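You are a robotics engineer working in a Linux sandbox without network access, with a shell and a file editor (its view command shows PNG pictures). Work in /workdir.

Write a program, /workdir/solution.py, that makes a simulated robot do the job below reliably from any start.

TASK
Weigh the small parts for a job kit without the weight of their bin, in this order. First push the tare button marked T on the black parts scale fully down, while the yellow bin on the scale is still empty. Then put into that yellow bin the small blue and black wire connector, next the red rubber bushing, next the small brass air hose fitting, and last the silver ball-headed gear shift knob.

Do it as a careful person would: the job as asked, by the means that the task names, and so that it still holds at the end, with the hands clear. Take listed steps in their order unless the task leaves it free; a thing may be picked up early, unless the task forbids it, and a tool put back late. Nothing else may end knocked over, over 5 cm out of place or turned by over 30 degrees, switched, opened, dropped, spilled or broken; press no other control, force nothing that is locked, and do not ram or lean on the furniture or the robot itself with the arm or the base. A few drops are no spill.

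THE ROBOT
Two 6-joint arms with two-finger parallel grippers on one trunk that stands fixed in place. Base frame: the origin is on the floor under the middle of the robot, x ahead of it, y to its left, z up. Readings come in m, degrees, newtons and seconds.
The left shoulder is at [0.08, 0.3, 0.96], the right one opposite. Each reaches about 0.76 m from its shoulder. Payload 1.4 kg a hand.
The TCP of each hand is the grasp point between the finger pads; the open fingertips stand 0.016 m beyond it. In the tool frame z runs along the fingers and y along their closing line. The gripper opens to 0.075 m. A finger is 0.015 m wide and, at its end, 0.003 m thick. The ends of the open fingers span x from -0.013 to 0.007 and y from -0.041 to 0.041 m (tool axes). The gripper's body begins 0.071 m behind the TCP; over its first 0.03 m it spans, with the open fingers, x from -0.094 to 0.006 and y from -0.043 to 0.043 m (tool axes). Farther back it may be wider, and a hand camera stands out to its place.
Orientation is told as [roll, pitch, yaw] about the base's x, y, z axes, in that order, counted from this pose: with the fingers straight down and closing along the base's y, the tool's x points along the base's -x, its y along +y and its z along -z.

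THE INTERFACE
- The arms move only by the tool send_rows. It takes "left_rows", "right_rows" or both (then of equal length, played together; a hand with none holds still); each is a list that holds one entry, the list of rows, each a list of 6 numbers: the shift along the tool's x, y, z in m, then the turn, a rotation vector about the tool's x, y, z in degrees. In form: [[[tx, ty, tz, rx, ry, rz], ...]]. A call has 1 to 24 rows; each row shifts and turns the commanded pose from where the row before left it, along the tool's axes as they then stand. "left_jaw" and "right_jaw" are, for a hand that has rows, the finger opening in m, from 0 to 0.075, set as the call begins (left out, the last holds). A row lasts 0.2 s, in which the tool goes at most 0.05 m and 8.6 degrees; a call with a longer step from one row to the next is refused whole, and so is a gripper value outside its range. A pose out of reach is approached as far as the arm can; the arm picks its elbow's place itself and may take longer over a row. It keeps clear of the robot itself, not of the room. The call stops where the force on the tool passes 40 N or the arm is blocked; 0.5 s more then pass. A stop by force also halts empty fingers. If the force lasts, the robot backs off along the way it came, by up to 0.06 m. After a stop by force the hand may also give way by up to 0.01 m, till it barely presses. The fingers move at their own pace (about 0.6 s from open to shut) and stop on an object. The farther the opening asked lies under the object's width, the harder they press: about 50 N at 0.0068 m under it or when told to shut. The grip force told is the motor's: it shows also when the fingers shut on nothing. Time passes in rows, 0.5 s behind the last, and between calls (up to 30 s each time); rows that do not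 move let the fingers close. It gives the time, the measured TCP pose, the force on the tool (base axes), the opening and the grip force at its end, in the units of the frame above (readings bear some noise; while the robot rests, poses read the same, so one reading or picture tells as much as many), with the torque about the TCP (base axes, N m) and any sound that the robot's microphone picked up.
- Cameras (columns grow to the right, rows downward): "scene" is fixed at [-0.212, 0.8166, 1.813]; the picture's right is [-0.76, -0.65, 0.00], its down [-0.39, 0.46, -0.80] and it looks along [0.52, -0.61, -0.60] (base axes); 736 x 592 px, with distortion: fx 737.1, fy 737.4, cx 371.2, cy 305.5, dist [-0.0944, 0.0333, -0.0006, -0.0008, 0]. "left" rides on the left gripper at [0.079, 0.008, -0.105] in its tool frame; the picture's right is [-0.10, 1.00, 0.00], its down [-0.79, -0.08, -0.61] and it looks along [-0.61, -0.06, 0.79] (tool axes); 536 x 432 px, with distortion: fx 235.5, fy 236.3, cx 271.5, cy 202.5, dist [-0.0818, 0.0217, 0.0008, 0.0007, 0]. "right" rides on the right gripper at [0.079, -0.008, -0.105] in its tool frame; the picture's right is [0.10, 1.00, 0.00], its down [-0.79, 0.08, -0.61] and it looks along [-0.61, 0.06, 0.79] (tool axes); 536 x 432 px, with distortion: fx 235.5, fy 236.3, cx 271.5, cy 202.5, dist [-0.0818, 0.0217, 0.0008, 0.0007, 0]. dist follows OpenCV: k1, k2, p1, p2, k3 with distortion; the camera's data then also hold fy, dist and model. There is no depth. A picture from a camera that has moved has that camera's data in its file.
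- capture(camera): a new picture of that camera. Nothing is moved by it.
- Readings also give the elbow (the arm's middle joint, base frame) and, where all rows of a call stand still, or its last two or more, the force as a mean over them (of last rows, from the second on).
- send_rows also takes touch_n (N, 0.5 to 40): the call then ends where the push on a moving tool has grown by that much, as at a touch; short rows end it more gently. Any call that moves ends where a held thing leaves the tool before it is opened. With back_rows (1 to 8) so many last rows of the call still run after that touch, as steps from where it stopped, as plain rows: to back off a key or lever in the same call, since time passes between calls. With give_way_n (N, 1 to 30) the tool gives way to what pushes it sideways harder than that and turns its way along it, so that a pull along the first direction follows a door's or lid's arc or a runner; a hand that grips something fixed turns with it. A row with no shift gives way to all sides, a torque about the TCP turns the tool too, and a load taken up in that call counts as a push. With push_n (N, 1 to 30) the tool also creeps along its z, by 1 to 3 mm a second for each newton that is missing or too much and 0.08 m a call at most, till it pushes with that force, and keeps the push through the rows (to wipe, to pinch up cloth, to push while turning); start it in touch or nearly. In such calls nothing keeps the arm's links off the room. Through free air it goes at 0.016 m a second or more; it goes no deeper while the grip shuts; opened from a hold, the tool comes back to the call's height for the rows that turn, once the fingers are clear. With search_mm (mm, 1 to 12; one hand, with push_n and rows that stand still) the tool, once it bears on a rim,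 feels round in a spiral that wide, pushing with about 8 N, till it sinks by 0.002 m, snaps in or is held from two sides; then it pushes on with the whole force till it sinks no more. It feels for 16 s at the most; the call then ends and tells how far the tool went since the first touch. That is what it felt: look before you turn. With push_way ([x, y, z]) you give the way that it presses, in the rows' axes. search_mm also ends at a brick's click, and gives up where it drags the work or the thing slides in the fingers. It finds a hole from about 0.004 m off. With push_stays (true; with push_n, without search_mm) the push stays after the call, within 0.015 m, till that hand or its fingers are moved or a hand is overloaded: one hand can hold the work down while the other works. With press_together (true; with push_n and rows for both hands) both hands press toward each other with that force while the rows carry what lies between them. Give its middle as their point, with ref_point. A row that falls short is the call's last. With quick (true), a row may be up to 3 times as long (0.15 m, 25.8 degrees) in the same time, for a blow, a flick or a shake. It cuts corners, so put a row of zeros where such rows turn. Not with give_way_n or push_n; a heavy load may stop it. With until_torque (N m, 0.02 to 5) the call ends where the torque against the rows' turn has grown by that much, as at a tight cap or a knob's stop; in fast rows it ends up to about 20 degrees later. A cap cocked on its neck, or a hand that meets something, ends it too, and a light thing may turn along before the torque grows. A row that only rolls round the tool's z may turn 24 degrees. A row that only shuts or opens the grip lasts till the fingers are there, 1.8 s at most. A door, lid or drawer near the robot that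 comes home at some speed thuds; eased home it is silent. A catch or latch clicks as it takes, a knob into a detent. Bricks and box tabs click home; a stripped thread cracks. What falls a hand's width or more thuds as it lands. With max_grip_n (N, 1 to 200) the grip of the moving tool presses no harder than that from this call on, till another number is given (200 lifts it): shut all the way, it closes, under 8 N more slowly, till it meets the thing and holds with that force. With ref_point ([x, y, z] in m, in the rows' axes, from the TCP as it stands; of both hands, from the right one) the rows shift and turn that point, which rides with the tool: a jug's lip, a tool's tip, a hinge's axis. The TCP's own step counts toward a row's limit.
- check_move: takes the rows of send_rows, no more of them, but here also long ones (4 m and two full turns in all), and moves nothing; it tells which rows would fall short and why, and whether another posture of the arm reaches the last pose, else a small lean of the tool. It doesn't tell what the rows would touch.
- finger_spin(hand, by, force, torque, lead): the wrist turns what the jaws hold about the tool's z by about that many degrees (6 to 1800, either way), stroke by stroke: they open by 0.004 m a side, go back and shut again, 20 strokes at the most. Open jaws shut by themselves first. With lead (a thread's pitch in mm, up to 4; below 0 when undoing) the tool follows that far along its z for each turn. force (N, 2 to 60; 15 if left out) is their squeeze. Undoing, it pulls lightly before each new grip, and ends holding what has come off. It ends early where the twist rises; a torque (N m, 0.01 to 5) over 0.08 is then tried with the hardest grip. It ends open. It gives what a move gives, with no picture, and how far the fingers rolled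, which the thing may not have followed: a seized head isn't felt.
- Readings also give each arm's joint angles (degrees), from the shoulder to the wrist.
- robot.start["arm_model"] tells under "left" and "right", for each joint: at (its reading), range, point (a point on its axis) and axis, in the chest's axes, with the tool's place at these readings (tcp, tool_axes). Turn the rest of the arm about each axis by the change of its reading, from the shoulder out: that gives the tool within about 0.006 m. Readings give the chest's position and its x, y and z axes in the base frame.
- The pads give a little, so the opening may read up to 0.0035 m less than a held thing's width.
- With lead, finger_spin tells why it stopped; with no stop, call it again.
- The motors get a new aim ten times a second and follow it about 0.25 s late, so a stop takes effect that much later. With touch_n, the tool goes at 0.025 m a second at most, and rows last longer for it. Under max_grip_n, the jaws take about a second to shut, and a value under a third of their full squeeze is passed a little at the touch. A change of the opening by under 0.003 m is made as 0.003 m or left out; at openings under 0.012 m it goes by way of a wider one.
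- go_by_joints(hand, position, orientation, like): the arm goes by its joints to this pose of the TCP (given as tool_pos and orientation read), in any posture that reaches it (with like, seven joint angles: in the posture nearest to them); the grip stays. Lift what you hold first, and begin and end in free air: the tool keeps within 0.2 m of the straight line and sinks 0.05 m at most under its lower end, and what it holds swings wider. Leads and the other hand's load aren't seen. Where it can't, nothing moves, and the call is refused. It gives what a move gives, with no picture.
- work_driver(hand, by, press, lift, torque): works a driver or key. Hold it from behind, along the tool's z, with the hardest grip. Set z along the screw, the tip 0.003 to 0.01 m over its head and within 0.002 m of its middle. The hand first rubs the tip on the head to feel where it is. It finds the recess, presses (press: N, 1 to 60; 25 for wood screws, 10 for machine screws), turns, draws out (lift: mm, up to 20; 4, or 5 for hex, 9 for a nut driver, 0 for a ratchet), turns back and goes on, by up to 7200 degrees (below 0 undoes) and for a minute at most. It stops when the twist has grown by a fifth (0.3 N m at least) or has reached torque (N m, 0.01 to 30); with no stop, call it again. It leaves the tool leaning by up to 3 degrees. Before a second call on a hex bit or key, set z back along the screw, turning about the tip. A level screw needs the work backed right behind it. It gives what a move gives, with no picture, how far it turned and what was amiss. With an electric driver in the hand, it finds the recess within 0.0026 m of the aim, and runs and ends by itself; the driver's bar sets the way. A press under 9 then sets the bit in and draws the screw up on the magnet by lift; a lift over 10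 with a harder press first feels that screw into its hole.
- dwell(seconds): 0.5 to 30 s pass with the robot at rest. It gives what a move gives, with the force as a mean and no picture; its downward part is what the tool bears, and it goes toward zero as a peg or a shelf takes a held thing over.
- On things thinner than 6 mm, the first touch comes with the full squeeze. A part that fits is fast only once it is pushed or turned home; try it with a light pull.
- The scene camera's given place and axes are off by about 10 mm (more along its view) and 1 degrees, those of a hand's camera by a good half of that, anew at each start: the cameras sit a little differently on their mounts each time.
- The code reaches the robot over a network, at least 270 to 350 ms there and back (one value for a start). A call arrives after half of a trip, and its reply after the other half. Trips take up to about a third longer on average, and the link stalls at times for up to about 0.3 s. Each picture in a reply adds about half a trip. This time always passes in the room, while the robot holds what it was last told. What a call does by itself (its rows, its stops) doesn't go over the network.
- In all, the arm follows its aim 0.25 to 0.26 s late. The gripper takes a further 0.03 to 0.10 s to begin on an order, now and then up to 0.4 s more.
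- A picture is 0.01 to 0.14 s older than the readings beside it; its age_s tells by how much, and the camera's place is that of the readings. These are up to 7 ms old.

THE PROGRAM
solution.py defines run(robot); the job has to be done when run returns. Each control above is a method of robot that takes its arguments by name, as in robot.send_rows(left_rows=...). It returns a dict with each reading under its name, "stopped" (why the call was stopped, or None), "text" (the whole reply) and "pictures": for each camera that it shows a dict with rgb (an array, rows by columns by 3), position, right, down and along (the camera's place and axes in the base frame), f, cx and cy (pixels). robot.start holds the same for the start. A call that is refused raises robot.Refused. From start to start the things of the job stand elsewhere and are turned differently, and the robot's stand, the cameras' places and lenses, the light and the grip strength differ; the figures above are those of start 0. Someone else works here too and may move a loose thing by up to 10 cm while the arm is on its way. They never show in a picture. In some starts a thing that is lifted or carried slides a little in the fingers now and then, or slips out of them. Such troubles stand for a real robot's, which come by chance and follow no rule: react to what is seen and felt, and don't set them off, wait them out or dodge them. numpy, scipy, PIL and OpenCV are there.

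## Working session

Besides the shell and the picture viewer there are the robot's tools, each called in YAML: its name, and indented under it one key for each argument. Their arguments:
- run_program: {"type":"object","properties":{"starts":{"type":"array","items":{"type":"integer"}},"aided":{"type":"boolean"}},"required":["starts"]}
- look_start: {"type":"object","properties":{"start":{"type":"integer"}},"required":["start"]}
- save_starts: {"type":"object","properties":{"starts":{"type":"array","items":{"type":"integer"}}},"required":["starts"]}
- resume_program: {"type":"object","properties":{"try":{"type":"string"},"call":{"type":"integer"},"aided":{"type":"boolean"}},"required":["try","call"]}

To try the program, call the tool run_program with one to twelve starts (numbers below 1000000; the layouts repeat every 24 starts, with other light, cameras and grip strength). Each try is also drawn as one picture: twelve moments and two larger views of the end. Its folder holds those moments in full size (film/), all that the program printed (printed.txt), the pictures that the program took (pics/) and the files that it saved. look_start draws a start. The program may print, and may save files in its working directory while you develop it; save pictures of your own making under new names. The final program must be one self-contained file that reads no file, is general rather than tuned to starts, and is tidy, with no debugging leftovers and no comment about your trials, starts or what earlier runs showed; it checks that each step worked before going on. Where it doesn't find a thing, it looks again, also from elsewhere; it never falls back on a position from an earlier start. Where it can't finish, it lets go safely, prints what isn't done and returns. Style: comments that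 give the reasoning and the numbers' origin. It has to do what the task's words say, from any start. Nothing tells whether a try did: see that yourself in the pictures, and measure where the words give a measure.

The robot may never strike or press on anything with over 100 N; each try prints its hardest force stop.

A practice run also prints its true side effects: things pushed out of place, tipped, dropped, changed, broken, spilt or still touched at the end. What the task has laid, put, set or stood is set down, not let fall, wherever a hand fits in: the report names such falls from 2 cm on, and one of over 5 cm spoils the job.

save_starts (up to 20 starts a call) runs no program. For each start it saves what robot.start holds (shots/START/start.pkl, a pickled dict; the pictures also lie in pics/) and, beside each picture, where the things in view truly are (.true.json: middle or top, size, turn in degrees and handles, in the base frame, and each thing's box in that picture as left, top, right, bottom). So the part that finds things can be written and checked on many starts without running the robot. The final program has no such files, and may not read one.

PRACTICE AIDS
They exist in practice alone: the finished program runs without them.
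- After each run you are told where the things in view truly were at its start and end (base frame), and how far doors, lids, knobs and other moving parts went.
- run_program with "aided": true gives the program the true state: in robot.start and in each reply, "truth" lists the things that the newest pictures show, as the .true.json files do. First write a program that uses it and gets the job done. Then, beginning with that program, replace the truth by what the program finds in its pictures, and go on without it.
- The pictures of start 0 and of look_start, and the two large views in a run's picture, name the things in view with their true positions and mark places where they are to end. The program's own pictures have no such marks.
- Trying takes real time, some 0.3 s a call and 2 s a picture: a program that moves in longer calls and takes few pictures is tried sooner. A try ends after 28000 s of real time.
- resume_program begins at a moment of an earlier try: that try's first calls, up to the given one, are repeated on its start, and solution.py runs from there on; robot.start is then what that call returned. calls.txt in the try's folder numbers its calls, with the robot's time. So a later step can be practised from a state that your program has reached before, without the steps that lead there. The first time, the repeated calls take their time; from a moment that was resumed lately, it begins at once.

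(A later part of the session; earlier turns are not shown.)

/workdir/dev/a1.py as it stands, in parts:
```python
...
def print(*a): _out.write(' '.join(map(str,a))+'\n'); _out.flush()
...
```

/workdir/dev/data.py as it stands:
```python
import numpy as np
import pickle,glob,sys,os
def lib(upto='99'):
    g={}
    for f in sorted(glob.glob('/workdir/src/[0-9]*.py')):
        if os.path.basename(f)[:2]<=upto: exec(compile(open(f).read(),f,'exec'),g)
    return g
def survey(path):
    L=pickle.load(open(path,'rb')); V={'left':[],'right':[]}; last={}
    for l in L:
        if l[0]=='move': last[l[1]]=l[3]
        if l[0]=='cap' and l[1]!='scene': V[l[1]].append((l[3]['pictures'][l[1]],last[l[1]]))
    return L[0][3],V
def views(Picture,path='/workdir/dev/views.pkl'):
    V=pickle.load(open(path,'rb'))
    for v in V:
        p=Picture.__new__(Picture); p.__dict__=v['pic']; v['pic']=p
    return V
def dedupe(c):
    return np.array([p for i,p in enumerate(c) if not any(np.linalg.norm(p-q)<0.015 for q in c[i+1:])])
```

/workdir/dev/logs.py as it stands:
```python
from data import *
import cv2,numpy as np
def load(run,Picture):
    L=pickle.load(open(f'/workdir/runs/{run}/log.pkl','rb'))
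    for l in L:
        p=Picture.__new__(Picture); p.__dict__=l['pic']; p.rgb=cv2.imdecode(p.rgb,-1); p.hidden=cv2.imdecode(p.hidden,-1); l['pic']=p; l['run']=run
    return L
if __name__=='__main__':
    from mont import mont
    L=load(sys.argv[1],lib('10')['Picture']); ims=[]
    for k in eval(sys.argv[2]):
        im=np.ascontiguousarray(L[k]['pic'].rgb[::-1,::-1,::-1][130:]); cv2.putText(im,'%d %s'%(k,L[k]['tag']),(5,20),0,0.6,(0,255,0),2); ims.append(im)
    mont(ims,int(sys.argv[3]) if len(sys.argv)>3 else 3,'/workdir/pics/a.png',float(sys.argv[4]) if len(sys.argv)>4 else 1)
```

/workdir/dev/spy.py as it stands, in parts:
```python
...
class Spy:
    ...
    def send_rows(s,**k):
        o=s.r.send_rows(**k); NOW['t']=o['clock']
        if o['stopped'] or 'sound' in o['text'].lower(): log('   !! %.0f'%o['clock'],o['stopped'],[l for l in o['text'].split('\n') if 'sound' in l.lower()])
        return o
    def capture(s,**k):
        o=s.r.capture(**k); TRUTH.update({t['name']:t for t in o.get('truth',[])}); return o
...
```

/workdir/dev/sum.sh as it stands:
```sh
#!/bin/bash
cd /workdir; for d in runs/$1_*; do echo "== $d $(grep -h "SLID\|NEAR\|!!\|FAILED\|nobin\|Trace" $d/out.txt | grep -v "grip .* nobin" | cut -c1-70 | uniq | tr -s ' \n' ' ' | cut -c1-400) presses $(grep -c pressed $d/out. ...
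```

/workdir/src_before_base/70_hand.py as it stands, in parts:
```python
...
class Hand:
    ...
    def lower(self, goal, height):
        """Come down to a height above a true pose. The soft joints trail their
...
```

run_program:
  starts: [680773,355744,912256,575744,80813,363630,886890,636163,303616,91945,973303,361515]
  aided: true

```text
start 680773: the program ran to its end; ended at 330 s after 127 calls; force stops 0; side effects: none; picture: runs/029_start680773/film.png
truly, at the start (base frame, m): parts scale tare button middle [0.494, -0.015, 0.949], slid to -0.0 (shut 0.0, open 0.002); wire connector middle [0.586, -0.102, 0.947], turned 12.0 degrees; parts bin middle [0.598, 0.04, 0.986], turned 180.0 degrees; sway bar bushing middle [0.562, -0.175, 0.943], turned -119.0 degrees; air fitting middle [0.479, 0.372, 0.949], turned -74.0 degrees; shift knob middle [0.6, 0.218, 0.947], turned 64.0 degrees; onboard air compressor middle [0.67, -0.312, 0.984], turned -170.0 degrees; wheel cleaner bottle middle [0.577, 0.513, 1.042], turned -120.0 degrees; parts scale middle [0.58, 0.04, 0.939], turned -90.0 degrees; shop vacuum switch middle [0.582, 0.025, 0.677], turned to -0.0 degrees (shut 0.0, open 50.0); vacuum floor nozzle middle [0.694, 0.218, 0.673], turned -90.0 degrees
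truly, at the end (base frame, m): parts scale tare button middle [0.494, -0.015, 0.949], slid to -0.0 (shut 0.0, open 0.002); wire connector middle [0.612, 0.003, 0.968], turned 1.0 degrees; parts bin middle [0.598, 0.041, 0.985], turned -180.0 degrees; sway bar bushing middle [0.605, 0.051, 0.964], turned -100.0 degrees; air fitting middle [0.62, 0.086, 0.97], turned -177.0 degrees; shift knob middle [0.596, 0.09, 0.968], turned 43.0 degrees; onboard air compressor middle [0.67, -0.312, 0.984], turned -170.0 degrees; wheel cleaner bottle middle [0.577, 0.513, 1.042], turned -120.0 degrees; parts scale middle [0.58, 0.04, 0.939], turned -90.0 degrees; bench grinder switch middle [0.759, 0.315, 0.961], turned to -0.0 degrees (shut 0.0, open 50.0); sunglasses middle [0.745, -0.16, 0.95], turned -180.0 degrees; race number card middle [0.653, 0.008, 0.93], its own corners [[0.539, -0.044, 0.931], [0.735, -0.086, 0.93], [0.766, 0.06, 0.93], [0.571, 0.103, 0.93]], 100% lying open; compressor bracket middle [0.689, -0.594, 0.974], turned -165.0 degrees; bench grinder stone middle [0.845, 0.18, 1.045], turned to 0.0 degrees (shut 0.0, open 360.0)
truly, parts that move: parts scale tare button slides from 0 (shut) to 2 (open) mm: -0 at the start, -0 to 2 on the way, -0 at the end; shop vacuum switch turns from 0 (shut) to 50 (open) degrees: -0 at the start, -0 to -0 on the way, -0 at the end; bench grinder switch turns from 0 (shut) to 50 (open) degrees: -0 at the start, -0 to -0 on the way, -0 at the end; bench grinder stone turns from 0 (shut) to 360 (open) degrees: 0 at the start, 0 to 0 on the way, 0 at the end; bench grinder wire wheel turns from 0 (shut) to 360 (open) degrees: 0 at the start, 0 to 0 on the way, 0 at the end; bench vise jaw slides from 0 (shut) to 90 (open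) mm: 30 at the start, 30 to 30 on the way, 30 at the end; bench vise screw handle turns from -1800 (shut) to 3600 (open) degrees: -0 at the start, -0 to -0 on the way, -0 at the end

start 355744: the program ran to its end; ended at 336 s after 137 calls; force stops 0; side effects: shift knob was let fall 3 cm into its place; picture: runs/029_start355744/film.png
truly, at the start (base frame, m): parts scale tare button middle [0.544, -0.115, 0.949], slid to -0.0 (shut 0.0, open 0.002); wire connector middle [0.548, -0.188, 0.947], turned 79.0 degrees; parts bin middle [0.648, -0.06, 0.986], turned 180.0 degrees; sway bar bushing middle [0.581, -0.26, 0.943], turned -4.0 degrees; air fitting middle [0.621, 0.214, 0.949], turned -32.0 degrees; shift knob middle [0.697, 0.096, 0.947], turned -79.0 degrees; wheel cleaner bottle middle [0.627, 0.413, 1.042], turned -120.0 degrees; onboard air compressor middle [0.72, -0.412, 0.984], turned -170.0 degrees; parts scale middle [0.63, -0.06, 0.939], turned -90.0 degrees; race number card middle [0.703, -0.092, 0.93], its own corners [[0.589, -0.144, 0.931], [0.785, -0.186, 0.93], [0.816, -0.04, 0.93], [0.621, 0.003, 0.93]], 100% lying open; shop vacuum switch middle [0.632, -0.075, 0.677], turned to -0.0 degrees (shut 0.0, open 50.0); sunglasses middle [0.795, -0.26, 0.95], turned -180.0 degrees; bench grinder switch middle [0.809, 0.215, 0.961], turned to -0.0 degrees (shut 0.0, open 50.0); vacuum floor nozzle middle [0.744, 0.118, 0.673], turned -90.0 degrees
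truly, at the end (base frame, m): parts scale tare button middle [0.544, -0.115, 0.949], slid to -0.0 (shut 0.0, open 0.002); wire connector middle [0.646, -0.107, 0.968], turned 64.0 degrees; parts bin middle [0.648, -0.06, 0.985], turned -180.0 degrees; sway bar bushing middle [0.665, -0.036, 0.964], turned 30.0 degrees; air fitting middle [0.688, 0.006, 0.97], turned -111.0 degrees; shift knob middle [0.653, -0.01, 0.97], turned -121.0 degrees; wheel cleaner bottle middle [0.627, 0.413, 1.042], turned -120.0 degrees; onboard air compressor middle [0.72, -0.412, 0.984], turned -170.0 degrees; parts scale middle [0.63, -0.06, 0.939], turned -90.0 degrees; race number card middle [0.703, -0.092, 0.93], its own corners [[0.589, -0.144, 0.931], [0.785, -0.186, 0.93], [0.816, -0.04, 0.93], [0.621, 0.003, 0.93]], 100% lying open; sunglasses middle [0.795, -0.26, 0.95], turned -180.0 degrees; bench grinder switch middle [0.809, 0.215, 0.961], turned to -0.0 degrees (shut 0.0, open 50.0)
truly, parts that move: parts scale tare button slides from 0 (shut) to 2 (open) mm: -0 at the start, -0 to 2 on the way, -0 at the end; shop vacuum switch turns from 0 (shut) to 50 (open) degrees: -0 at the start, -0 to -0 on the way, -0 at the end; bench grinder switch turns from 0 (shut) to 50 (open) degrees: -0 at the start, -0 to -0 on the way, -0 at the end; bench vise jaw slides from 0 (shut) to 90 (open) mm: 30 at the start, 30 to 30 on the way, 30 at the end; bench vise screw handle turns from -1800 (shut) to 3600 (open) degrees: -0 at the start, -0 to -0 on the way, -0 at the end; bench grinder stone turns from 0 (shut) to 360 (open) degrees: 0 at the start, 0 to 0 on the way, 0 at the end; bench grinder wire wheel turns from 0 (shut) to 360 (open) degrees: 0 at the start, 0 to 0 on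 the way, 0 at the end

start 912256: the program ran to its end; ended at 367 s after 152 calls; force stops 0; side effects: none; picture: runs/029_start912256/film.png
truly, at the start (base frame, m): parts scale tare button middle [0.544, -0.115, 0.949], slid to -0.0 (shut 0.0, open 0.002); wire connector middle [0.548, -0.188, 0.947], turned 79.0 degrees; parts bin middle [0.648, -0.06, 0.986], turned 180.0 degrees; sway bar bushing middle [0.581, -0.26, 0.943], turned -4.0 degrees; air fitting middle [0.621, 0.214, 0.949], turned -32.0 degrees; shift knob middle [0.697, 0.096, 0.947], turned -79.0 degrees; wheel cleaner bottle middle [0.627, 0.413, 1.042], turned -120.0 degrees; onboard air compressor middle [0.72, -0.412, 0.984], turned -170.0 degrees; parts scale middle [0.63, -0.06, 0.939], turned -90.0 degrees; race number card middle [0.703, -0.092, 0.93], its own corners [[0.589, -0.144, 0.931], [0.785, -0.186, 0.93], [0.816, -0.04, 0.93], [0.621, 0.003, 0.93]], 100% lying open; bench vise screw handle middle [0.461, 0.67, 0.94], turned to -0.0 degrees (shut -1800.0, open 3600.0); shop vacuum switch middle [0.632, -0.075, 0.677], turned to -0.0 degrees (shut 0.0, open 50.0); sunglasses middle [0.795, -0.26, 0.95], turned -180.0 degrees; bench vise jaw middle [0.55, 0.67, 1.014], slid to 0.03 (shut 0.0, open 0.09); bench grinder switch middle [0.809, 0.215, 0.961], turned to -0.0 degrees (shut 0.0, open 50.0); vacuum floor nozzle middle [0.744, 0.118, 0.673], turned -90.0 degrees
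truly, at the end (base frame, m): parts scale tare button middle [0.544, -0.115, 0.949], slid to -0.0 (shut 0.0, open 0.002); wire connector middle [0.642, -0.11, 0.968], turned 83.0 degrees; parts bin middle [0.636, -0.061, 0.986], turned -176.0 degrees; sway bar bushing middle [0.652, -0.037, 0.965], turned 34.0 degrees; air fitting middle [0.67, -0.005, 0.97], turned -95.0 degrees; shift knob middle [0.614, -0.008, 0.968], turned -119.0 degrees; wheel cleaner bottle middle [0.627, 0.413, 1.042], turned -120.0 degrees; onboard air compressor middle [0.72, -0.412, 0.984], turned -170.0 degrees; parts scale middle [0.63, -0.06, 0.939], turned -90.0 degrees; race number card middle [0.703, -0.092, 0.93], its own corners [[0.589, -0.144, 0.931], [0.785, -0.186, 0.93], [0.816, -0.04, 0.93], [0.621, 0.002, 0.93]], 100% lying open; bench vise jaw middle [0.55, 0.67, 1.014], slid to 0.03 (shut 0.0, open 0.09); sunglasses middle [0.795, -0.26, 0.95], turned -180.0 degrees; bench vise screw handle middle [0.461, 0.67, 0.94], turned to -0.0 degrees (shut -1800.0, open 3600.0); bench grinder switch middle [0.809, 0.215, 0.961], turned to -0.0 degrees (shut 0.0, open 50.0)
truly, parts that move: parts scale tare button slides from 0 (shut) to 2 (open) mm: -0 at the start, -0 to 2 on the way, -0 at the end; bench vise screw handle turns from -1800 (shut) to 3600 (open) degrees: -0 at the start, -0 to -0 on the way, -0 at the end; shop vacuum switch turns from 0 (shut) to 50 (open) degrees: -0 at the start, -0 to -0 on the way, -0 at the end; bench vise jaw slides from 0 (shut) to 90 (open) mm: 30 at the start, 30 to 30 on the way, 30 at the end; bench grinder switch turns from 0 (shut) to 50 (open) degrees: -0 at the start, -0 to -0 on the way, -0 at the end; bench grinder stone turns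 from 0 (shut) to 360 (open) degrees: 0 at the start, 0 to 0 on the way, 0 at the end; bench grinder wire wheel turns from 0 (shut) to 360 (open) degrees: 0 at the start, 0 to 0 on the way, 0 at the end

start 575744: the program ran to its end; ended at 303 s after 120 calls; force stops 0; side effects: none; picture: runs/029_start575744/film.png
truly, at the start (base frame, m): parts scale tare button middle [0.544, -0.015, 0.949], slid to -0.0 (shut 0.0, open 0.002); wire connector middle [0.555, -0.191, 0.947], turned 172.0 degrees; parts bin middle [0.648, 0.04, 0.986], turned 180.0 degrees; sway bar bushing middle [0.657, -0.19, 0.943], turned -54.0 degrees; air fitting middle [0.652, 0.342, 0.949], turned 43.0 degrees; shift knob middle [0.638, 0.183, 0.947], turned 46.0 degrees; onboard air compressor middle [0.72, -0.312, 0.984], turned -170.0 degrees; wheel cleaner bottle middle [0.627, 0.513, 1.042], turned -120.0 degrees; parts scale middle [0.63, 0.04, 0.939], turned -90.0 degrees; vacuum floor nozzle middle [0.744, 0.218, 0.673], turned -90.0 degrees; bench grinder switch middle [0.809, 0.315, 0.961], turned to -0.0 degrees (shut 0.0, open 50.0); shop vacuum switch middle [0.632, 0.025, 0.677], turned to -0.0 degrees (shut 0.0, open 50.0); race number card middle [0.703, 0.008, 0.93], its own corners [[0.589, -0.044, 0.931], [0.785, -0.086, 0.93], [0.816, 0.06, 0.93], [0.621, 0.103, 0.93]], 100% lying open; sunglasses middle [0.795, -0.16, 0.95], turned -180.0 degrees
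truly, at the end (base frame, m): parts scale tare button middle [0.544, -0.015, 0.949], slid to -0.0 (shut 0.0, open 0.002); wire connector middle [0.667, -0.015, 0.968], turned -160.0 degrees; parts bin middle [0.648, 0.04, 0.985], turned 180.0 degrees; sway bar bushing middle [0.668, 0.04, 0.964], turned 0.0 degrees; air fitting middle [0.664, 0.078, 0.97], turned 38.0 degrees; shift knob middle [0.624, 0.072, 0.968], turned 93.0 degrees; onboard air compressor middle [0.72, -0.312, 0.984], turned -170.0 degrees; wheel cleaner bottle middle [0.627, 0.513, 1.042], turned -120.0 degrees; parts scale middle [0.63, 0.04, 0.939], turned -90.0 degrees; bench grinder switch middle [0.809, 0.315, 0.961], turned to -0.0 degrees (shut 0.0, open 50.0); sunglasses middle [0.795, -0.16, 0.95], turned -180.0 degrees; race number card middle [0.703, 0.008, 0.93], its own corners [[0.589, -0.044, 0.931], [0.785, -0.086, 0.93], [0.816, 0.06, 0.93], [0.621, 0.103, 0.93]], 100% lying open
truly, parts that move: parts scale tare button slides from 0 (shut) to 2 (open) mm: -0 at the start, -0 to 2 on the way, -0 at the end; bench grinder switch turns from 0 (shut) to 50 (open) degrees: -0 at the start, -0 to -0 on the way, -0 at the end; shop vacuum switch turns from 0 (shut) to 50 (open) degrees: -0 at the start, -0 to -0 on the way, -0 at the end; bench grinder stone turns from 0 (shut) to 360 (open) degrees: 0 at the start, 0 to 0 on the way, 0 at the end; bench grinder wire wheel turns from 0 (shut) to 360 (open) degrees: 0 at the start, 0 to 0 on the way, 0 at the end

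start 80813: the program ran to its end; ended at 422 s after 172 calls; force stops 0; side effects: none; picture: runs/029_start80813/film.png
truly, at the start (base frame, m): parts scale tare button middle [0.544, -0.115, 0.949], slid to -0.0 (shut 0.0, open 0.002); wire connector middle [0.541, -0.208, 0.947], turned -35.0 degrees; parts bin middle [0.648, -0.06, 0.986], turned 180.0 degrees; sway bar bushing middle [0.646, -0.275, 0.943], turned 42.0 degrees; air fitting middle [0.587, 0.184, 0.949], turned -125.0 degrees; shift knob middle [0.701, 0.081, 0.947], turned 43.0 degrees; wheel cleaner bottle middle [0.627, 0.413, 1.042], turned -120.0 degrees; onboard air compressor middle [0.72, -0.412, 0.984], turned -170.0 degrees; parts scale middle [0.63, -0.06, 0.939], turned -90.0 degrees; race number card middle [0.703, -0.092, 0.93], its own corners [[0.589, -0.144, 0.931], [0.785, -0.186, 0.93], [0.816, -0.04, 0.93], [0.621, 0.002, 0.93]], 100% lying open; shop vacuum switch middle [0.632, -0.075, 0.677], turned to -0.0 degrees (shut 0.0, open 50.0); sunglasses middle [0.795, -0.26, 0.95], turned -180.0 degrees; bench grinder switch middle [0.809, 0.215, 0.961], turned to -0.0 degrees (shut 0.0, open 50.0); vacuum floor nozzle middle [0.744, 0.118, 0.673], turned -90.0 degrees
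truly, at the end (base frame, m): parts scale tare button middle [0.544, -0.115, 0.949], slid to -0.0 (shut 0.0, open 0.002); wire connector middle [0.667, -0.12, 0.968], turned 99.0 degrees; parts bin middle [0.648, -0.06, 0.985], turned -180.0 degrees; sway bar bushing middle [0.665, -0.034, 0.964], turned 78.0 degrees; air fitting middle [0.667, 0.007, 0.97], turned 172.0 degrees; shift knob middle [0.652, -0.061, 0.983], turned 47.0 degrees; wheel cleaner bottle middle [0.627, 0.413, 1.042], turned -120.0 degrees; onboard air compressor middle [0.72, -0.412, 0.984], turned -170.0 degrees; parts scale middle [0.63, -0.06, 0.939], turned -90.0 degrees; race number card middle [0.703, -0.092, 0.93], its own corners [[0.589, -0.144, 0.931], [0.785, -0.186, 0.93], [0.816, -0.04, 0.93], [0.621, 0.002, 0.93]], 100% lying open; sunglasses middle [0.795, -0.26, 0.95], turned -180.0 degrees; bench grinder switch middle [0.809, 0.215, 0.961], turned to -0.0 degrees (shut 0.0, open 50.0)
truly, parts that move: parts scale tare button slides from 0 (shut) to 2 (open) mm: -0 at the start, -0 to 2 on the way, -0 at the end; shop vacuum switch turns from 0 (shut) to 50 (open) degrees: -0 at the start, -0 to -0 on the way, -0 at the end; bench grinder switch turns from 0 (shut) to 50 (open) degrees: -0 at the start, -0 to -0 on the way, -0 at the end; bench vise jaw slides from 0 (shut) to 90 (open) mm: 30 at the start, 30 to 30 on the way, 30 at the end; bench vise screw handle turns from -1800 (shut) to 3600 (open) degrees: -0 at the start, -0 to -0 on the way, -0 at the end; bench grinder stone turns from 0 (shut) to 360 (open) degrees: 0 at the start, 0 to 0 on the way, 0 at the end; bench grinder wire wheel turns from 0 (shut) to 360 (open) degrees: 0 at the start, 0 to 0 on the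 way, 0 at the end

start 363630: the program ran to its end; ended at 319 s after 122 calls; force stops 0; side effects: none; picture: runs/029_start363630/film.png
truly, at the start (base frame, m): parts scale tare button middle [0.494, -0.015, 0.949], slid to -0.0 (shut 0.0, open 0.002); wire connector middle [0.511, -0.141, 0.947], turned -57.0 degrees; parts bin middle [0.598, 0.04, 0.986], turned 180.0 degrees; sway bar bushing middle [0.58, -0.168, 0.943], turned 127.0 degrees; air fitting middle [0.6, 0.196, 0.949], turned -31.0 degrees; shift knob middle [0.519, 0.195, 0.947], turned 100.0 degrees; onboard air compressor middle [0.67, -0.312, 0.984], turned -170.0 degrees; wheel cleaner bottle middle [0.577, 0.513, 1.042], turned -120.0 degrees; parts scale middle [0.58, 0.04, 0.939], turned -90.0 degrees; shop vacuum switch middle [0.582, 0.025, 0.677], turned to -0.0 degrees (shut 0.0, open 50.0); vacuum floor nozzle middle [0.694, 0.218, 0.673], turned -90.0 degrees
truly, at the end (base frame, m): parts scale tare button middle [0.494, -0.015, 0.949], slid to -0.0 (shut 0.0, open 0.002); wire connector middle [0.614, -0.01, 0.968], turned 8.0 degrees; parts bin middle [0.598, 0.04, 0.985], turned 180.0 degrees; sway bar bushing middle [0.616, 0.048, 0.964], turned 151.0 degrees; air fitting middle [0.619, 0.094, 0.97], turned -111.0 degrees; shift knob middle [0.584, 0.089, 0.968], turned 146.0 degrees; onboard air compressor middle [0.67, -0.312, 0.984], turned -170.0 degrees; wheel cleaner bottle middle [0.577, 0.513, 1.042], turned -120.0 degrees; parts scale middle [0.58, 0.04, 0.939], turned -90.0 degrees; bench grinder switch middle [0.759, 0.315, 0.961], turned to -0.0 degrees (shut 0.0, open 50.0); sunglasses middle [0.745, -0.16, 0.95], turned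 -180.0 degrees; race number card middle [0.653, 0.008, 0.93], its own corners [[0.539, -0.044, 0.931], [0.735, -0.086, 0.93], [0.766, 0.06, 0.93], [0.571, 0.103, 0.93]], 100% lying open; compressor bracket middle [0.689, -0.594, 0.974], turned -165.0 degrees; bench grinder stone middle [0.845, 0.18, 1.045], turned to 0.0 degrees (shut 0.0, open 360.0)
truly, parts that move: parts scale tare button slides from 0 (shut) to 2 (open) mm: -0 at the start, -0 to 2 on the way, -0 at the end; shop vacuum switch turns from 0 (shut) to 50 (open) degrees: -0 at the start, -0 to -0 on the way, -0 at the end; bench grinder switch turns from 0 (shut) to 50 (open) degrees: -0 at the start, -0 to -0 on the way, -0 at the end; bench grinder stone turns from 0 (shut) to 360 (open) degrees: 0 at the start, 0 to 0 on the way, 0 at the end; bench grinder wire wheel turns from 0 (shut) to 360 (open) degrees: 0 at the start, 0 to 0 on the way, 0 at the end

start 886890: the program ran to its end; ended at 374 s after 140 calls; force stops 0; side effects: none; picture: runs/029_start886890/film.png
truly, at the start (base frame, m): parts scale tare button middle [0.444, -0.065, 0.949], slid to -0.0 (shut 0.0, open 0.002); wire connector middle [0.497, -0.236, 0.947], turned 82.0 degrees; parts bin middle [0.548, -0.01, 0.986], turned 180.0 degrees; sway bar bushing middle [0.578, -0.184, 0.943], turned 180.0 degrees; air fitting middle [0.587, 0.283, 0.949], turned -45.0 degrees; shift knob middle [0.585, 0.131, 0.947], turned 102.0 degrees; wheel cleaner bottle middle [0.527, 0.463, 1.042], turned -120.0 degrees; onboard air compressor middle [0.62, -0.362, 0.984], turned -170.0 degrees; parts scale middle [0.53, -0.01, 0.939], turned -90.0 degrees; race number card middle [0.603, -0.042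, 0.93], its own corners [[0.489, -0.094, 0.931], [0.685, -0.136, 0.93], [0.716, 0.01, 0.93], [0.521, 0.053, 0.93]], 100% lying open; sunglasses middle [0.695, -0.21, 0.95], turned -180.0 degrees; bench grinder switch middle [0.709, 0.265, 0.961], turned to -0.0 degrees (shut 0.0, open 50.0); shop vacuum switch middle [0.532, -0.025, 0.677], turned to -0.0 degrees (shut 0.0, open 50.0); vacuum floor nozzle middle [0.644, 0.168, 0.673], turned -90.0 degrees
truly, at the end (base frame, m): parts scale tare button middle [0.444, -0.065, 0.949], slid to -0.0 (shut 0.0, open 0.002); wire connector middle [0.558, -0.057, 0.968], turned 82.0 degrees; parts bin middle [0.549, -0.008, 0.985], turned 180.0 degrees; sway bar bushing middle [0.56, 0.018, 0.964], turned -174.0 degrees; air fitting middle [0.55, -0.005, 0.958], turned 68.0 degrees; shift knob middle [0.548, 0.068, 0.965], turned 160.0 degrees; wheel cleaner bottle middle [0.527, 0.463, 1.042], turned -120.0 degrees; onboard air compressor middle [0.62, -0.362, 0.984], turned -170.0 degrees; bench grinder switch middle [0.709, 0.265, 0.961], turned to -0.0 degrees (shut 0.0, open 50.0); sunglasses middle [0.695, -0.21, 0.95], turned -180.0 degrees; parts scale middle [0.53, -0.01, 0.939], turned -90.0 degrees; race number card middle [0.603, -0.042, 0.93], its own corners [[0.489, -0.094, 0.931], [0.685, -0.136, 0.93], [0.716, 0.01, 0.93], [0.521, 0.053, 0.93]], 100% lying open; bench grinder wire wheel middle [0.795, 0.4, 1.045], turned to 0.0 degrees (shut 0.0, open 360.0); bench grinder stone middle [0.795, 0.13, 1.045], turned to 0.0 degrees (shut 0.0, open 360.0); compressor bracket middle [0.639, -0.644, 0.974], turned -165.0 degrees; race number card middle [0.826, -0.302, 0.93], its own corners [[0.814, -0.415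, 0.93], [0.929, -0.251, 0.93], [0.838, -0.188, 0.93], [0.724, -0.353, 0.93]], 100% lying open
truly, parts that move: parts scale tare button slides from 0 (shut) to 2 (open) mm: -0 at the start, -0 to 2 on the way, -0 at the end; bench grinder switch turns from 0 (shut) to 50 (open) degrees: -0 at the start, -0 to -0 on the way, -0 at the end; shop vacuum switch turns from 0 (shut) to 50 (open) degrees: -0 at the start, -0 to -0 on the way, -0 at the end; bench grinder wire wheel turns from 0 (shut) to 360 (open) degrees: 0 at the start, 0 to 0 on the way, 0 at the end; bench grinder stone turns from 0 (shut) to 360 (open) degrees: 0 at the start, 0 to 0 on the way, 0 at the end; bench vise jaw slides from 0 (shut) to 90 (open) mm: 30 at the start, 30 to 30 on the way, 30 at the end

start 636163: the program ran to its end; ended at 227 s after 91 calls; force stops 0; side effects: tap connector on the floor; picture: runs/029_start636163/film.png
truly, at the start (base frame, m): parts scale tare button middle [0.494, -0.015, 0.949], slid to -0.0 (shut 0.0, open 0.002); wire connector middle [0.491, -0.131, 0.947], turned 84.0 degrees; parts bin middle [0.598, 0.04, 0.986], turned 180.0 degrees; sway bar bushing middle [0.632, -0.194, 0.943], turned 164.0 degrees; air fitting middle [0.578, 0.257, 0.949], turned -33.0 degrees; shift knob middle [0.528, 0.19, 0.947], turned 36.0 degrees; onboard air compressor middle [0.67, -0.312, 0.984], turned -170.0 degrees; wheel cleaner bottle middle [0.577, 0.513, 1.042], turned -120.0 degrees; parts scale middle [0.58, 0.04, 0.939], turned -90.0 degrees; vacuum floor nozzle middle [0.694, 0.218, 0.673], turned -90.0 degrees
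truly, at the end (base frame, m): parts scale tare button middle [0.494, -0.015, 0.949], slid to -0.0 (shut 0.0, open 0.002); wire connector middle [0.429, -0.375, 0.01], turned 157.0 degrees; parts bin middle [0.598, 0.04, 0.986], turned 180.0 degrees; sway bar bushing middle [0.632, -0.194, 0.943], turned 164.0 degrees; onboard air compressor middle [0.67, -0.312, 0.984], turned -170.0 degrees; parts scale middle [0.58, 0.04, 0.939], turned -90.0 degrees; bench grinder switch middle [0.759, 0.315, 0.961], turned to -0.0 degrees (shut 0.0, open 50.0); sunglasses middle [0.745, -0.16, 0.95], turned -180.0 degrees; race number card middle [0.653, 0.008, 0.93], its own corners [[0.539, -0.044, 0.931], [0.735, -0.086, 0.93], [0.766, 0.06, 0.93], [0.571, 0.103, 0.93]], 100% lying open; compressor bracket middle [0.689, -0.594, 0.974], turned -165.0 degrees; bench grinder stone middle [0.845, 0.18, 1.045], turned to 0.0 degrees (shut 0.0, open 360.0)
truly, parts that move: parts scale tare button slides from 0 (shut) to 2 (open) mm: -0 at the start, -0 to 2 on the way, -0 at the end; bench grinder switch turns from 0 (shut) to 50 (open) degrees: -0 at the start, -0 to -0 on the way, -0 at the end; bench grinder stone turns from 0 (shut) to 360 (open) degrees: 0 at the start, 0 to 0 on the way, 0 at the end; bench grinder wire wheel turns from 0 (shut) to 360 (open) degrees: 0 at the start, 0 to 0 on the way, 0 at the end
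Stopped, because the wire connector was not found. Not done: putting the wire connector in, putting the rubber bushing in, putting the air fitting in, putting the shift knob in.

start 303616: the program ran to its end; ended at 375 s after 157 calls; force stops 0; side effects: none; picture: runs/029_start303616/film.png
truly, at the start (base frame, m): parts scale tare button middle [0.544, -0.115, 0.949], slid to -0.0 (shut 0.0, open 0.002); wire connector middle [0.548, -0.188, 0.947], turned 79.0 degrees; parts bin middle [0.648, -0.06, 0.986], turned 180.0 degrees; sway bar bushing middle [0.581, -0.26, 0.943], turned -4.0 degrees; air fitting middle [0.621, 0.214, 0.949], turned -32.0 degrees; shift knob middle [0.697, 0.096, 0.947], turned -79.0 degrees; wheel cleaner bottle middle [0.627, 0.413, 1.042], turned -120.0 degrees; onboard air compressor middle [0.72, -0.412, 0.984], turned -170.0 degrees; parts scale middle [0.63, -0.06, 0.939], turned -90.0 degrees; race number card middle [0.703, -0.092, 0.93], its own corners [[0.589, -0.144, 0.931], [0.785, -0.186, 0.93], [0.816, -0.04, 0.93], [0.621, 0.003, 0.93]], 100% lying open; shop vacuum switch middle [0.632, -0.075, 0.677], turned to -0.0 degrees (shut 0.0, open 50.0); sunglasses middle [0.795, -0.26, 0.95], turned -180.0 degrees; bench grinder switch middle [0.809, 0.215, 0.961], turned to -0.0 degrees (shut 0.0, open 50.0); vacuum floor nozzle middle [0.744, 0.118, 0.673], turned -90.0 degrees
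truly, at the end (base frame, m): parts scale tare button middle [0.544, -0.115, 0.949], slid to -0.0 (shut 0.0, open 0.002); wire connector middle [0.653, -0.106, 0.968], turned 74.0 degrees; parts bin middle [0.649, -0.06, 0.985], turned 180.0 degrees; sway bar bushing middle [0.665, -0.026, 0.964], turned 20.0 degrees; air fitting middle [0.69, -0.012, 0.959], turned 160.0 degrees; shift knob middle [0.648, -0.007, 0.97], turned -125.0 degrees; wheel cleaner bottle middle [0.627, 0.413, 1.042], turned -120.0 degrees; onboard air compressor middle [0.72, -0.412, 0.984], turned -170.0 degrees; parts scale middle [0.63, -0.06, 0.939], turned -90.0 degrees; race number card middle [0.703, -0.092, 0.93], its own corners [[0.589, -0.144, 0.931], [0.785, -0.186, 0.93], [0.816, -0.04, 0.93], [0.621, 0.003, 0.93]], 100% lying open; sunglasses middle [0.795, -0.26, 0.95], turned -180.0 degrees; bench grinder switch middle [0.809, 0.215, 0.961], turned to -0.0 degrees (shut 0.0, open 50.0)
truly, parts that move: parts scale tare button slides from 0 (shut) to 2 (open) mm: -0 at the start, -0 to 2 on the way, -0 at the end; shop vacuum switch turns from 0 (shut) to 50 (open) degrees: -0 at the start, -0 to -0 on the way, -0 at the end; bench grinder switch turns from 0 (shut) to 50 (open) degrees: -0 at the start, -0 to -0 on the way, -0 at the end; bench vise jaw slides from 0 (shut) to 90 (open) mm: 30 at the start, 30 to 30 on the way, 30 at the end; bench vise screw handle turns from -1800 (shut) to 3600 (open) degrees: -0 at the start, -0 to -0 on the way, -0 at the end; bench grinder stone turns from 0 (shut) to 360 (open) degrees: 0 at the start, 0 to 0 on the way, 0 at the end; bench grinder wire wheel turns from 0 (shut) to 360 (open) degrees: 0 at the start, 0 to 0 on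 the way, 0 at the end

start 91945: the program ran to its end; ended at 303 s after 125 calls; force stops 0; side effects: none; picture: runs/029_start91945/film.png
truly, at the start (base frame, m): parts scale tare button middle [0.544, -0.065, 0.949], slid to -0.0 (shut 0.0, open 0.002); wire connector middle [0.561, -0.149, 0.947], turned -93.0 degrees; parts bin middle [0.648, -0.01, 0.986], turned 180.0 degrees; sway bar bushing middle [0.598, -0.217, 0.943], turned 153.0 degrees; air fitting middle [0.68, 0.138, 0.949], turned -171.0 degrees; shift knob middle [0.545, 0.164, 0.947], turned 78.0 degrees; wheel cleaner bottle middle [0.627, 0.463, 1.042], turned -120.0 degrees; onboard air compressor middle [0.72, -0.362, 0.984], turned -170.0 degrees; parts scale middle [0.63, -0.01, 0.939], turned -90.0 degrees; race number card middle [0.703, -0.042, 0.93], its own corners [[0.589, -0.094, 0.931], [0.785, -0.136, 0.93], [0.816, 0.01, 0.93], [0.621, 0.053, 0.93]], 100% lying open; sunglasses middle [0.795, -0.21, 0.95], turned -180.0 degrees; shop vacuum switch middle [0.632, -0.025, 0.677], turned to -0.0 degrees (shut 0.0, open 50.0); vacuum floor nozzle middle [0.744, 0.168, 0.673], turned -90.0 degrees
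truly, at the end (base frame, m): parts scale tare button middle [0.544, -0.065, 0.949], slid to -0.0 (shut 0.0, open 0.002); wire connector middle [0.67, -0.037, 0.968], turned -84.0 degrees; parts bin middle [0.646, -0.009, 0.985], turned 180.0 degrees; sway bar bushing middle [0.672, 0.008, 0.964], turned 176.0 degrees; air fitting middle [0.67, 0.056, 0.97], turned 152.0 degrees; shift knob middle [0.626, 0.039, 0.968], turned 118.0 degrees; onboard air compressor middle [0.72, -0.362, 0.984], turned -170.0 degrees; parts scale middle [0.63, -0.01, 0.939], turned -90.0 degrees; bench grinder switch middle [0.809, 0.265, 0.961], turned to -0.0 degrees (shut 0.0, open 50.0); sunglasses middle [0.795, -0.21, 0.95], turned -180.0 degrees; race number card middle [0.703, -0.042, 0.93], its own corners [[0.589, -0.094, 0.931], [0.785, -0.136, 0.93], [0.816, 0.01, 0.93], [0.621, 0.053, 0.93]], 100% lying open
truly, parts that move: parts scale tare button slides from 0 (shut) to 2 (open) mm: -0 at the start, -0 to 2 on the way, -0 at the end; shop vacuum switch turns from 0 (shut) to 50 (open) degrees: -0 at the start, -0 to -0 on the way, -0 at the end; bench grinder switch turns from 0 (shut) to 50 (open) degrees: -0 at the start, -0 to -0 on the way, -0 at the end; bench grinder stone turns from 0 (shut) to 360 (open) degrees: 0 at the start, 0 to 0 on the way, 0 at the end; bench grinder wire wheel turns from 0 (shut) to 360 (open) degrees: 0 at the start, 0 to 0 on the way, 0 at the end

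start 973303: the program ran to its end; ended at 313 s after 122 calls; force stops 0; side effects: none; picture: runs/029_start973303/film.png
truly, at the start (base frame, m): parts scale tare button middle [0.494, -0.115, 0.949], slid to -0.0 (shut 0.0, open 0.002); wire connector middle [0.531, -0.265, 0.947], turned 78.0 degrees; parts bin middle [0.598, -0.06, 0.986], turned 180.0 degrees; sway bar bushing middle [0.591, -0.216, 0.943], turned 101.0 degrees; air fitting middle [0.634, 0.228, 0.949], turned 17.0 degrees; shift knob middle [0.627, 0.091, 0.947], turned 26.0 degrees; wheel cleaner bottle middle [0.577, 0.413, 1.042], turned -120.0 degrees; parts scale middle [0.58, -0.06, 0.939], turned -90.0 degrees; onboard air compressor middle [0.67, -0.412, 0.984], turned -170.0 degrees; bench vise screw handle middle [0.411, 0.67, 0.94], turned to -0.0 degrees (shut -1800.0, open 3600.0); race number card middle [0.653, -0.092, 0.93], its own corners [[0.539, -0.144, 0.931], [0.735, -0.186, 0.93], [0.766, -0.04, 0.93], [0.571, 0.002, 0.93]], 100% lying open; shop vacuum switch middle [0.582, -0.075, 0.677], turned to -0.0 degrees (shut 0.0, open 50.0); bench vise jaw middle [0.5, 0.67, 1.014], slid to 0.03 (shut 0.0, open 0.09); sunglasses middle [0.745, -0.26, 0.95], turned -180.0 degrees
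truly, at the end (base frame, m): parts scale tare button middle [0.494, -0.115, 0.949], slid to -0.0 (shut 0.0, open 0.002); wire connector middle [0.597, -0.11, 0.968], turned 38.0 degrees; parts bin middle [0.598, -0.06, 0.985], turned -180.0 degrees; sway bar bushing middle [0.613, -0.043, 0.964], turned 118.0 degrees; air fitting middle [0.621, -0.007, 0.97], turned -67.0 degrees; shift knob middle [0.584, -0.014, 0.968], turned 43.0 degrees; wheel cleaner bottle middle [0.577, 0.413, 1.042], turned -120.0 degrees; onboard air compressor middle [0.67, -0.412, 0.984], turned -170.0 degrees; parts scale middle [0.58, -0.06, 0.939], turned -90.0 degrees; race number card middle [0.653, -0.092, 0.93], its own corners [[0.539, -0.144, 0.931], [0.735, -0.186, 0.93], [0.766, -0.04, 0.93], [0.571, 0.002, 0.93]], 100% lying open; sunglasses middle [0.745, -0.26, 0.95], turned -180.0 degrees; bench grinder switch middle [0.759, 0.215, 0.961], turned to -0.0 degrees (shut 0.0, open 50.0); bench vise jaw middle [0.5, 0.67, 1.014], slid to 0.03 (shut 0.0, open 0.09); bench vise screw handle middle [0.411, 0.67, 0.94], turned to -0.0 degrees (shut -1800.0, open 3600.0); bench grinder wire wheel middle [0.845, 0.35, 1.045], turned to 0.0 degrees (shut 0.0, open 360.0)
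truly, parts that move: parts scale tare button slides from 0 (shut) to 2 (open) mm: -0 at the start, -0 to 2 on the way, -0 at the end; bench vise screw handle turns from -1800 (shut) to 3600 (open) degrees: -0 at the start, -0 to -0 on the way, -0 at the end; shop vacuum switch turns from 0 (shut) to 50 (open) degrees: -0 at the start, -0 to -0 on the way, -0 at the end; bench vise jaw slides from 0 (shut) to 90 (open) mm: 30 at the start, 30 to 30 on the way, 30 at the end; bench grinder switch turns from 0 (shut) to 50 (open) degrees: -0 at the start, -0 to -0 on the way, -0 at the end; bench grinder wire wheel turns from 0 (shut) to 360 (open) degrees: 0 at the start, 0 to 0 on the way, 0 at the end; bench grinder stone turns from 0 (shut) to 360 (open) degrees: 0 at the start, 0 to 0 on the way, 0 at the end

start 361515: the program ran to its end; ended at 402 s after 160 calls; force stops 0; side effects: shift knob was let fall 3 cm into its place; picture: runs/029_start361515/film.png
truly, at the start (base frame, m): parts scale tare button middle [0.544, -0.165, 0.949], slid to -0.0 (shut 0.0, open 0.002); wire connector middle [0.586, -0.305, 0.947], turned 121.0 degrees; parts bin middle [0.648, -0.11, 0.986], turned 180.0 degrees; sway bar bushing middle [0.685, -0.326, 0.943], turned 128.0 degrees; air fitting middle [0.616, 0.201, 0.949], turned 133.0 degrees; shift knob middle [0.71, 0.053, 0.947], turned 7.0 degrees; wheel cleaner bottle middle [0.627, 0.363, 1.042], turned -120.0 degrees; parts scale middle [0.63, -0.11, 0.939], turned -90.0 degrees; bench vise screw handle middle [0.461, 0.62, 0.94], turned to -0.0 degrees (shut -1800.0, open 3600.0); race number card middle [0.703, -0.142, 0.93], its own corners [[0.589, -0.194, 0.931], [0.785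, -0.236, 0.93], [0.816, -0.09, 0.93], [0.621, -0.047, 0.93]], 100% lying open; onboard air compressor middle [0.72, -0.462, 0.984], turned -170.0 degrees; shop vacuum switch middle [0.632, -0.125, 0.677], turned to -0.0 degrees (shut 0.0, open 50.0); sunglasses middle [0.795, -0.31, 0.95], turned -180.0 degrees; bench grinder switch middle [0.809, 0.165, 0.961], turned to -0.0 degrees (shut 0.0, open 50.0)
truly, at the end (base frame, m): parts scale tare button middle [0.544, -0.165, 0.949], slid to -0.0 (shut 0.0, open 0.002); wire connector middle [0.688, -0.147, 0.968], turned 90.0 degrees; parts bin middle [0.648, -0.11, 0.985], turned -180.0 degrees; sway bar bushing middle [0.667, -0.088, 0.964], turned 157.0 degrees; air fitting middle [0.667, -0.054, 0.97], turned 73.0 degrees; shift knob middle [0.648, -0.168, 0.966], turned -39.0 degrees; wheel cleaner bottle middle [0.627, 0.363, 1.042], turned -120.0 degrees; parts scale middle [0.63, -0.11, 0.939], turned -90.0 degrees; onboard air compressor middle [0.72, -0.462, 0.984], turned -170.0 degrees; race number card middle [0.703, -0.142, 0.93], its own corners [[0.589, -0.194, 0.931], [0.785, -0.236, 0.93], [0.816, -0.09, 0.93], [0.621, -0.047, 0.93]], 100% lying open; sunglasses middle [0.795, -0.31, 0.95], turned -180.0 degrees; bench grinder switch middle [0.809, 0.165, 0.961], turned to -0.0 degrees (shut 0.0, open 50.0)
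truly, parts that move: parts scale tare button slides from 0 (shut) to 2 (open) mm: -0 at the start, -0 to 2 on the way, -0 at the end; bench vise screw handle turns from -1800 (shut) to 3600 (open) degrees: -0 at the start, -0 to -0 on the way, -0 at the end; shop vacuum switch turns from 0 (shut) to 50 (open) degrees: -0 at the start, -0 to -0 on the way, -0 at the end; bench grinder switch turns from 0 (shut) to 50 (open) degrees: -0 at the start, -0 to -0 on the way, -0 at the end; bench vise jaw slides from 0 (shut) to 90 (open) mm: 30 at the start, 30 to 30 on the way, 30 at the end; bench grinder stone turns from 0 (shut) to 360 (open) degrees: 0 at the start, 0 to 0 on the way, 0 at the end; bench grinder wire wheel turns from 0 (shut) to 360 (open) degrees: 0 at the start, 0 to 0 on the way, 0 at the end
```

```bash
cd /workdir; dev/sum.sh 029; sed -n '/LOCATE wire/,$p' runs/029_start636163/out.txt | cut -c1-200 | head -50; cd dev; python logs.py 029_start636163 "range(8,16)" 4 0.9
```

```text
== runs/029_start303616  SLID to [-20, 174, -1] yaw -80 tilt 0 SLID to [-82, 194, -1] yaw -77 tilt 0  presses 1 falls 10 8 18 33  END 374.6 bin [0.649, -0.06, 0.985] 180.0
== runs/029_start355744  SLID to [-19, 173, -1] yaw -79 tilt 0  presses 1 falls 10 13 16 33  END 336.0 bin [0.648, -0.06, 0.985] -180.0
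== runs/029_start361515  SLID to [-3, 188, -1] yaw 9 tilt 0 SLID to [-60, 152, -1] yaw 5 tilt 0  presses 1 falls 11 10 18 33  END 402.3 bin [0.648, -0.11, 0.985] -180.0
== runs/029_start363630  presses 1 falls 15 8 11 15  END 319.1 bin [0.598, 0.04, 0.985] 180.0
== runs/029_start575744  presses 1 falls 16 22 10 18  END 302.8 bin [0.648, 0.04, 0.985] 180.0
== runs/029_start636163  GRIP FAILED the jaws shut on nothing  presses 1 falls  END 227.3 bin [0.598, 0.04, 0.986] 180.0
Stopped, because the wire connector was not found. Not done: putting the wire connector in, putting the rubber bushing in, putting the air fitting in, putting the shift knob in.
== runs/029_start680773  presses 1 falls 9 7 10 14  END 329.4 bin [0.598, 0.041, 0.985] -180.0
== runs/029_start80813  GRIP FAILED the jaws shut on nothing SLID to [-13, 164, -1] yaw 39 tilt 0 SLID to [-79, 187, -1] yaw 35 tilt 0  presses 1 falls 11 11 12 27  END 422.1 bin [0.648, -0.06, 0.985] -180.0
== runs/029_start886890  SLID to [-28, 162, -1] yaw 99 tilt 0  presses 1 falls 6 5 9 20  END 373.4 bin [0.549, -0.008, 0.985] 180.0
== runs/029_start912256  look 24 left look_from fitting nobin SLID to [7, 176, -1] yaw -77 tilt 0  presses 1 falls 9 13 14 27  END 366.5 bin [0.636, -0.061, 0.986] -176.0
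== runs/029_start91945  presses 1 falls 18 19 11 21  END 302.6 bin [0.646, -0.009, 0.985] 180.0
== runs/029_start973303  presses 1 falls 7 4 10 21  END 312.6 bin [0.598, -0.06, 0.985] -180.0
LOCATE wire connector clock 62.0
   look 8 right look_from connector 
     nnector match 0.86 credit 0.45 [-107, -171, -2] yaw 88 tilt 0
     nnector match 0.86 credit 0.45 [-107, -171, -2] yaw 88 tilt 0
  seek wire connector [-107, -171, -2] yaw 88 tilt 0 pic 8 truth [-107, -171, -1] yaw 84 tilt 0
  located [-108, -171, -2] yaw 87 tilt 0 truth [-107, -171, -1] yaw 84 tilt 0
  plan price 5.4 w8 open32 right h49 t33 r-5 room42 cpu 14
   look 9 right grip connector 
   aim 0.87 [0, 0, 0]
   look 10 right grip connector 
   aim 0.87 [-1, 0, 0]
   lower 0 err [-1, 0, 1] [0, 0, 0] lag [1, 0, -3]
  GRIP FAILED the jaws shut on nothing
LOCATE wire connector clock 99.3
   look 11 right look_from connector 
   look 12 left look_from connector 
   look 13 left look_from connector 
   look 14 left look_from connector 
   look 15 left look_from connector 
   look 16 right look_from connector 
   look 17 right look_from connector 
   look 18 left look_from connector 
   look 19 right look_from connector 
   look 20 right look_from connector 
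  seek wire connector False False truth [-169, -415, -938] yaw 157 tilt 90
   look 21 right look_from connector 
   look 22 left look_from connector 
   look 23 left look_from connector 
   look 24 left look_from connector 
   look 25 left look_from connector 
   look 26 right look_from connector 
   look 27 right look_from connector 
   look 28 left look_from connector 
   look 29 right look_from connector 
   look 30 right look_from connector 
  seek wire connector False False truth [-169, -415, -938] yaw 157 tilt 90
END 227.3 bin [0.598, 0.04, 0.986] 180.0
```

View /workdir/pics/a.png

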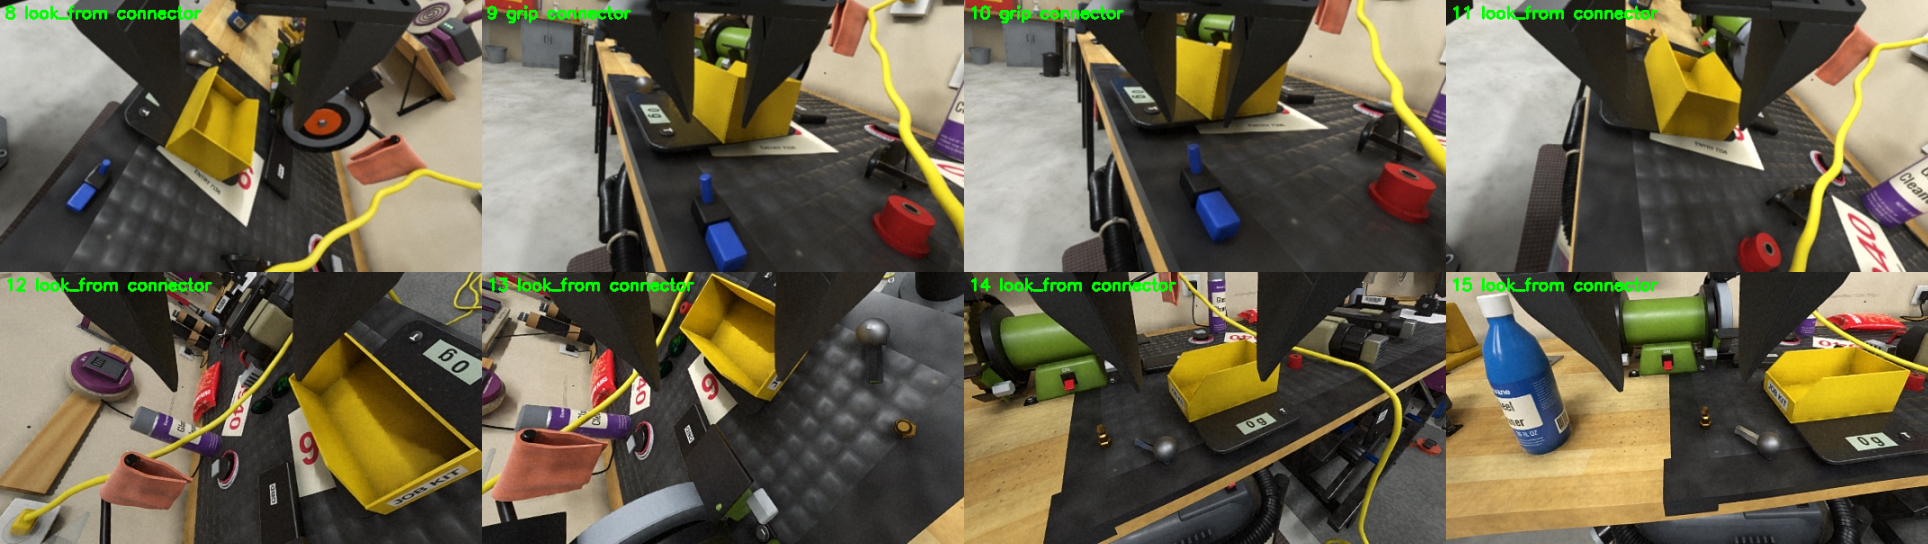

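```bash
cd /workdir; sed -n 26,50p runs/029_start636163/calls.txt; cat dev/p5.py; ls runs/029_start636163
```

```text
26 60.2 s send_rows
27 62.0 s send_rows
28 62.3 s capture
29 64.9 s send_rows
30 68.7 s send_rows
31 69.0 s capture
32 88.5 s send_rows
33 89.5 s send_rows
34 89.8 s capture
35 91.6 s send_rows
36 91.9 s capture
37 93.5 s send_rows
38 94.5 s send_rows
39 96.5 s send_rows
40 97.7 s send_rows
41 99.3 s send_rows
42 102.1 s send_rows
43 102.4 s capture
44 108.0 s send_rows
45 112.4 s send_rows
46 112.7 s capture
47 115.5 s send_rows
48 115.8 s capture
49 121.6 s send_rows
50 121.9 s capture
# probe: after a knob grip, rise in steps and tell where the ball is in the tool frame
from data import *; globals().update(lib('70'))
from logs import load
run,k=sys.argv[1],int(sys.argv[2]); L=load(run,Picture); l=L[k]
src=''.join(open(f).read() for f in sorted(glob.glob('../src/[0-7]*.py')))
st=pickle.load(open('../shots/0/start.pkl','rb'))
src+=f'''
def run(robot):
    from numpy import array
    np.set_printoptions(precision=1,suppress=True,linewidth=200)
    class R:
        start=dict(robot.start,arm_model={st['arm_model']!r},pictures=robot.capture(camera='left')['pictures']); Refused=robot.Refused; send_rows=robot.send_rows; capture=robot.capture
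    R.start.setdefault('chest position',[0,0,.96])
    h=Hand(R,'left'); B={l['bin']!r}; h.mount={l['mount']!r}; h.filter=PoseFilter(h.chain,B); h.filter.state={l['state']!r}
    b={l['truth']['parts bin']!r}; TB=flat_pose(*b['centre'][:2],PLATE,np.radians(b['yaw']-180))
    def tell(tag):
        t=[t for t in robot.capture(camera='left')['truth'] if t['name']=='shift knob']
        if t: t=t[0]; c=out_of(B,into(TB,t['centre'])); ball=c+turn([0,0,np.radians(t['yaw'])])@[-0.02,0,0.001]; print(tag,'t%.1f'%h.reply['clock'],'w',h.opening,'F',h.reply['left_finger_force'],'ball',1000*into(h.true,ball),'z',t['centre'][2],'yaw',t['yaw'],'tilt',t['tilt'])
    tell('start')
    for n in range(5):
        try: h.follow([shifted(h.command,[-.002,0,.006])],.015); h.send([[0.]*6]*10)
        except Interrupted as e: print(e)
        tell('up')
'''
open('../solution.py','w').write(src)
calls.txt
film
film.png
log.pkl
out.txt
pics
plans.pkl
printed.txt
solution.py
```

```bash
cd /workdir; cat > solution.py <<'E'
def run(robot):
    def tell(tag,o):
        c=robot.capture(camera='right'); t=[t for t in c['truth'] if t['name']=='wire connector']
        print(tag,o['clock'],o['right_tool_pos'],o['right_orientation'],o['right_width'],o['right_finger_force'],o['stopped'],t,[l for l in o['text'].split('\n') if 'sound' in l.lower() or 'heard' in l.lower()])
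    tell('start',robot.start)
    for jaw in (0.018,0.012,0.0):
        tell('jaw %.3f'%jaw,robot.send_rows(right_rows=[[[0.0]*6]],right_jaw=jaw,max_grip_n=30))
E
```

```text
(no output)
```

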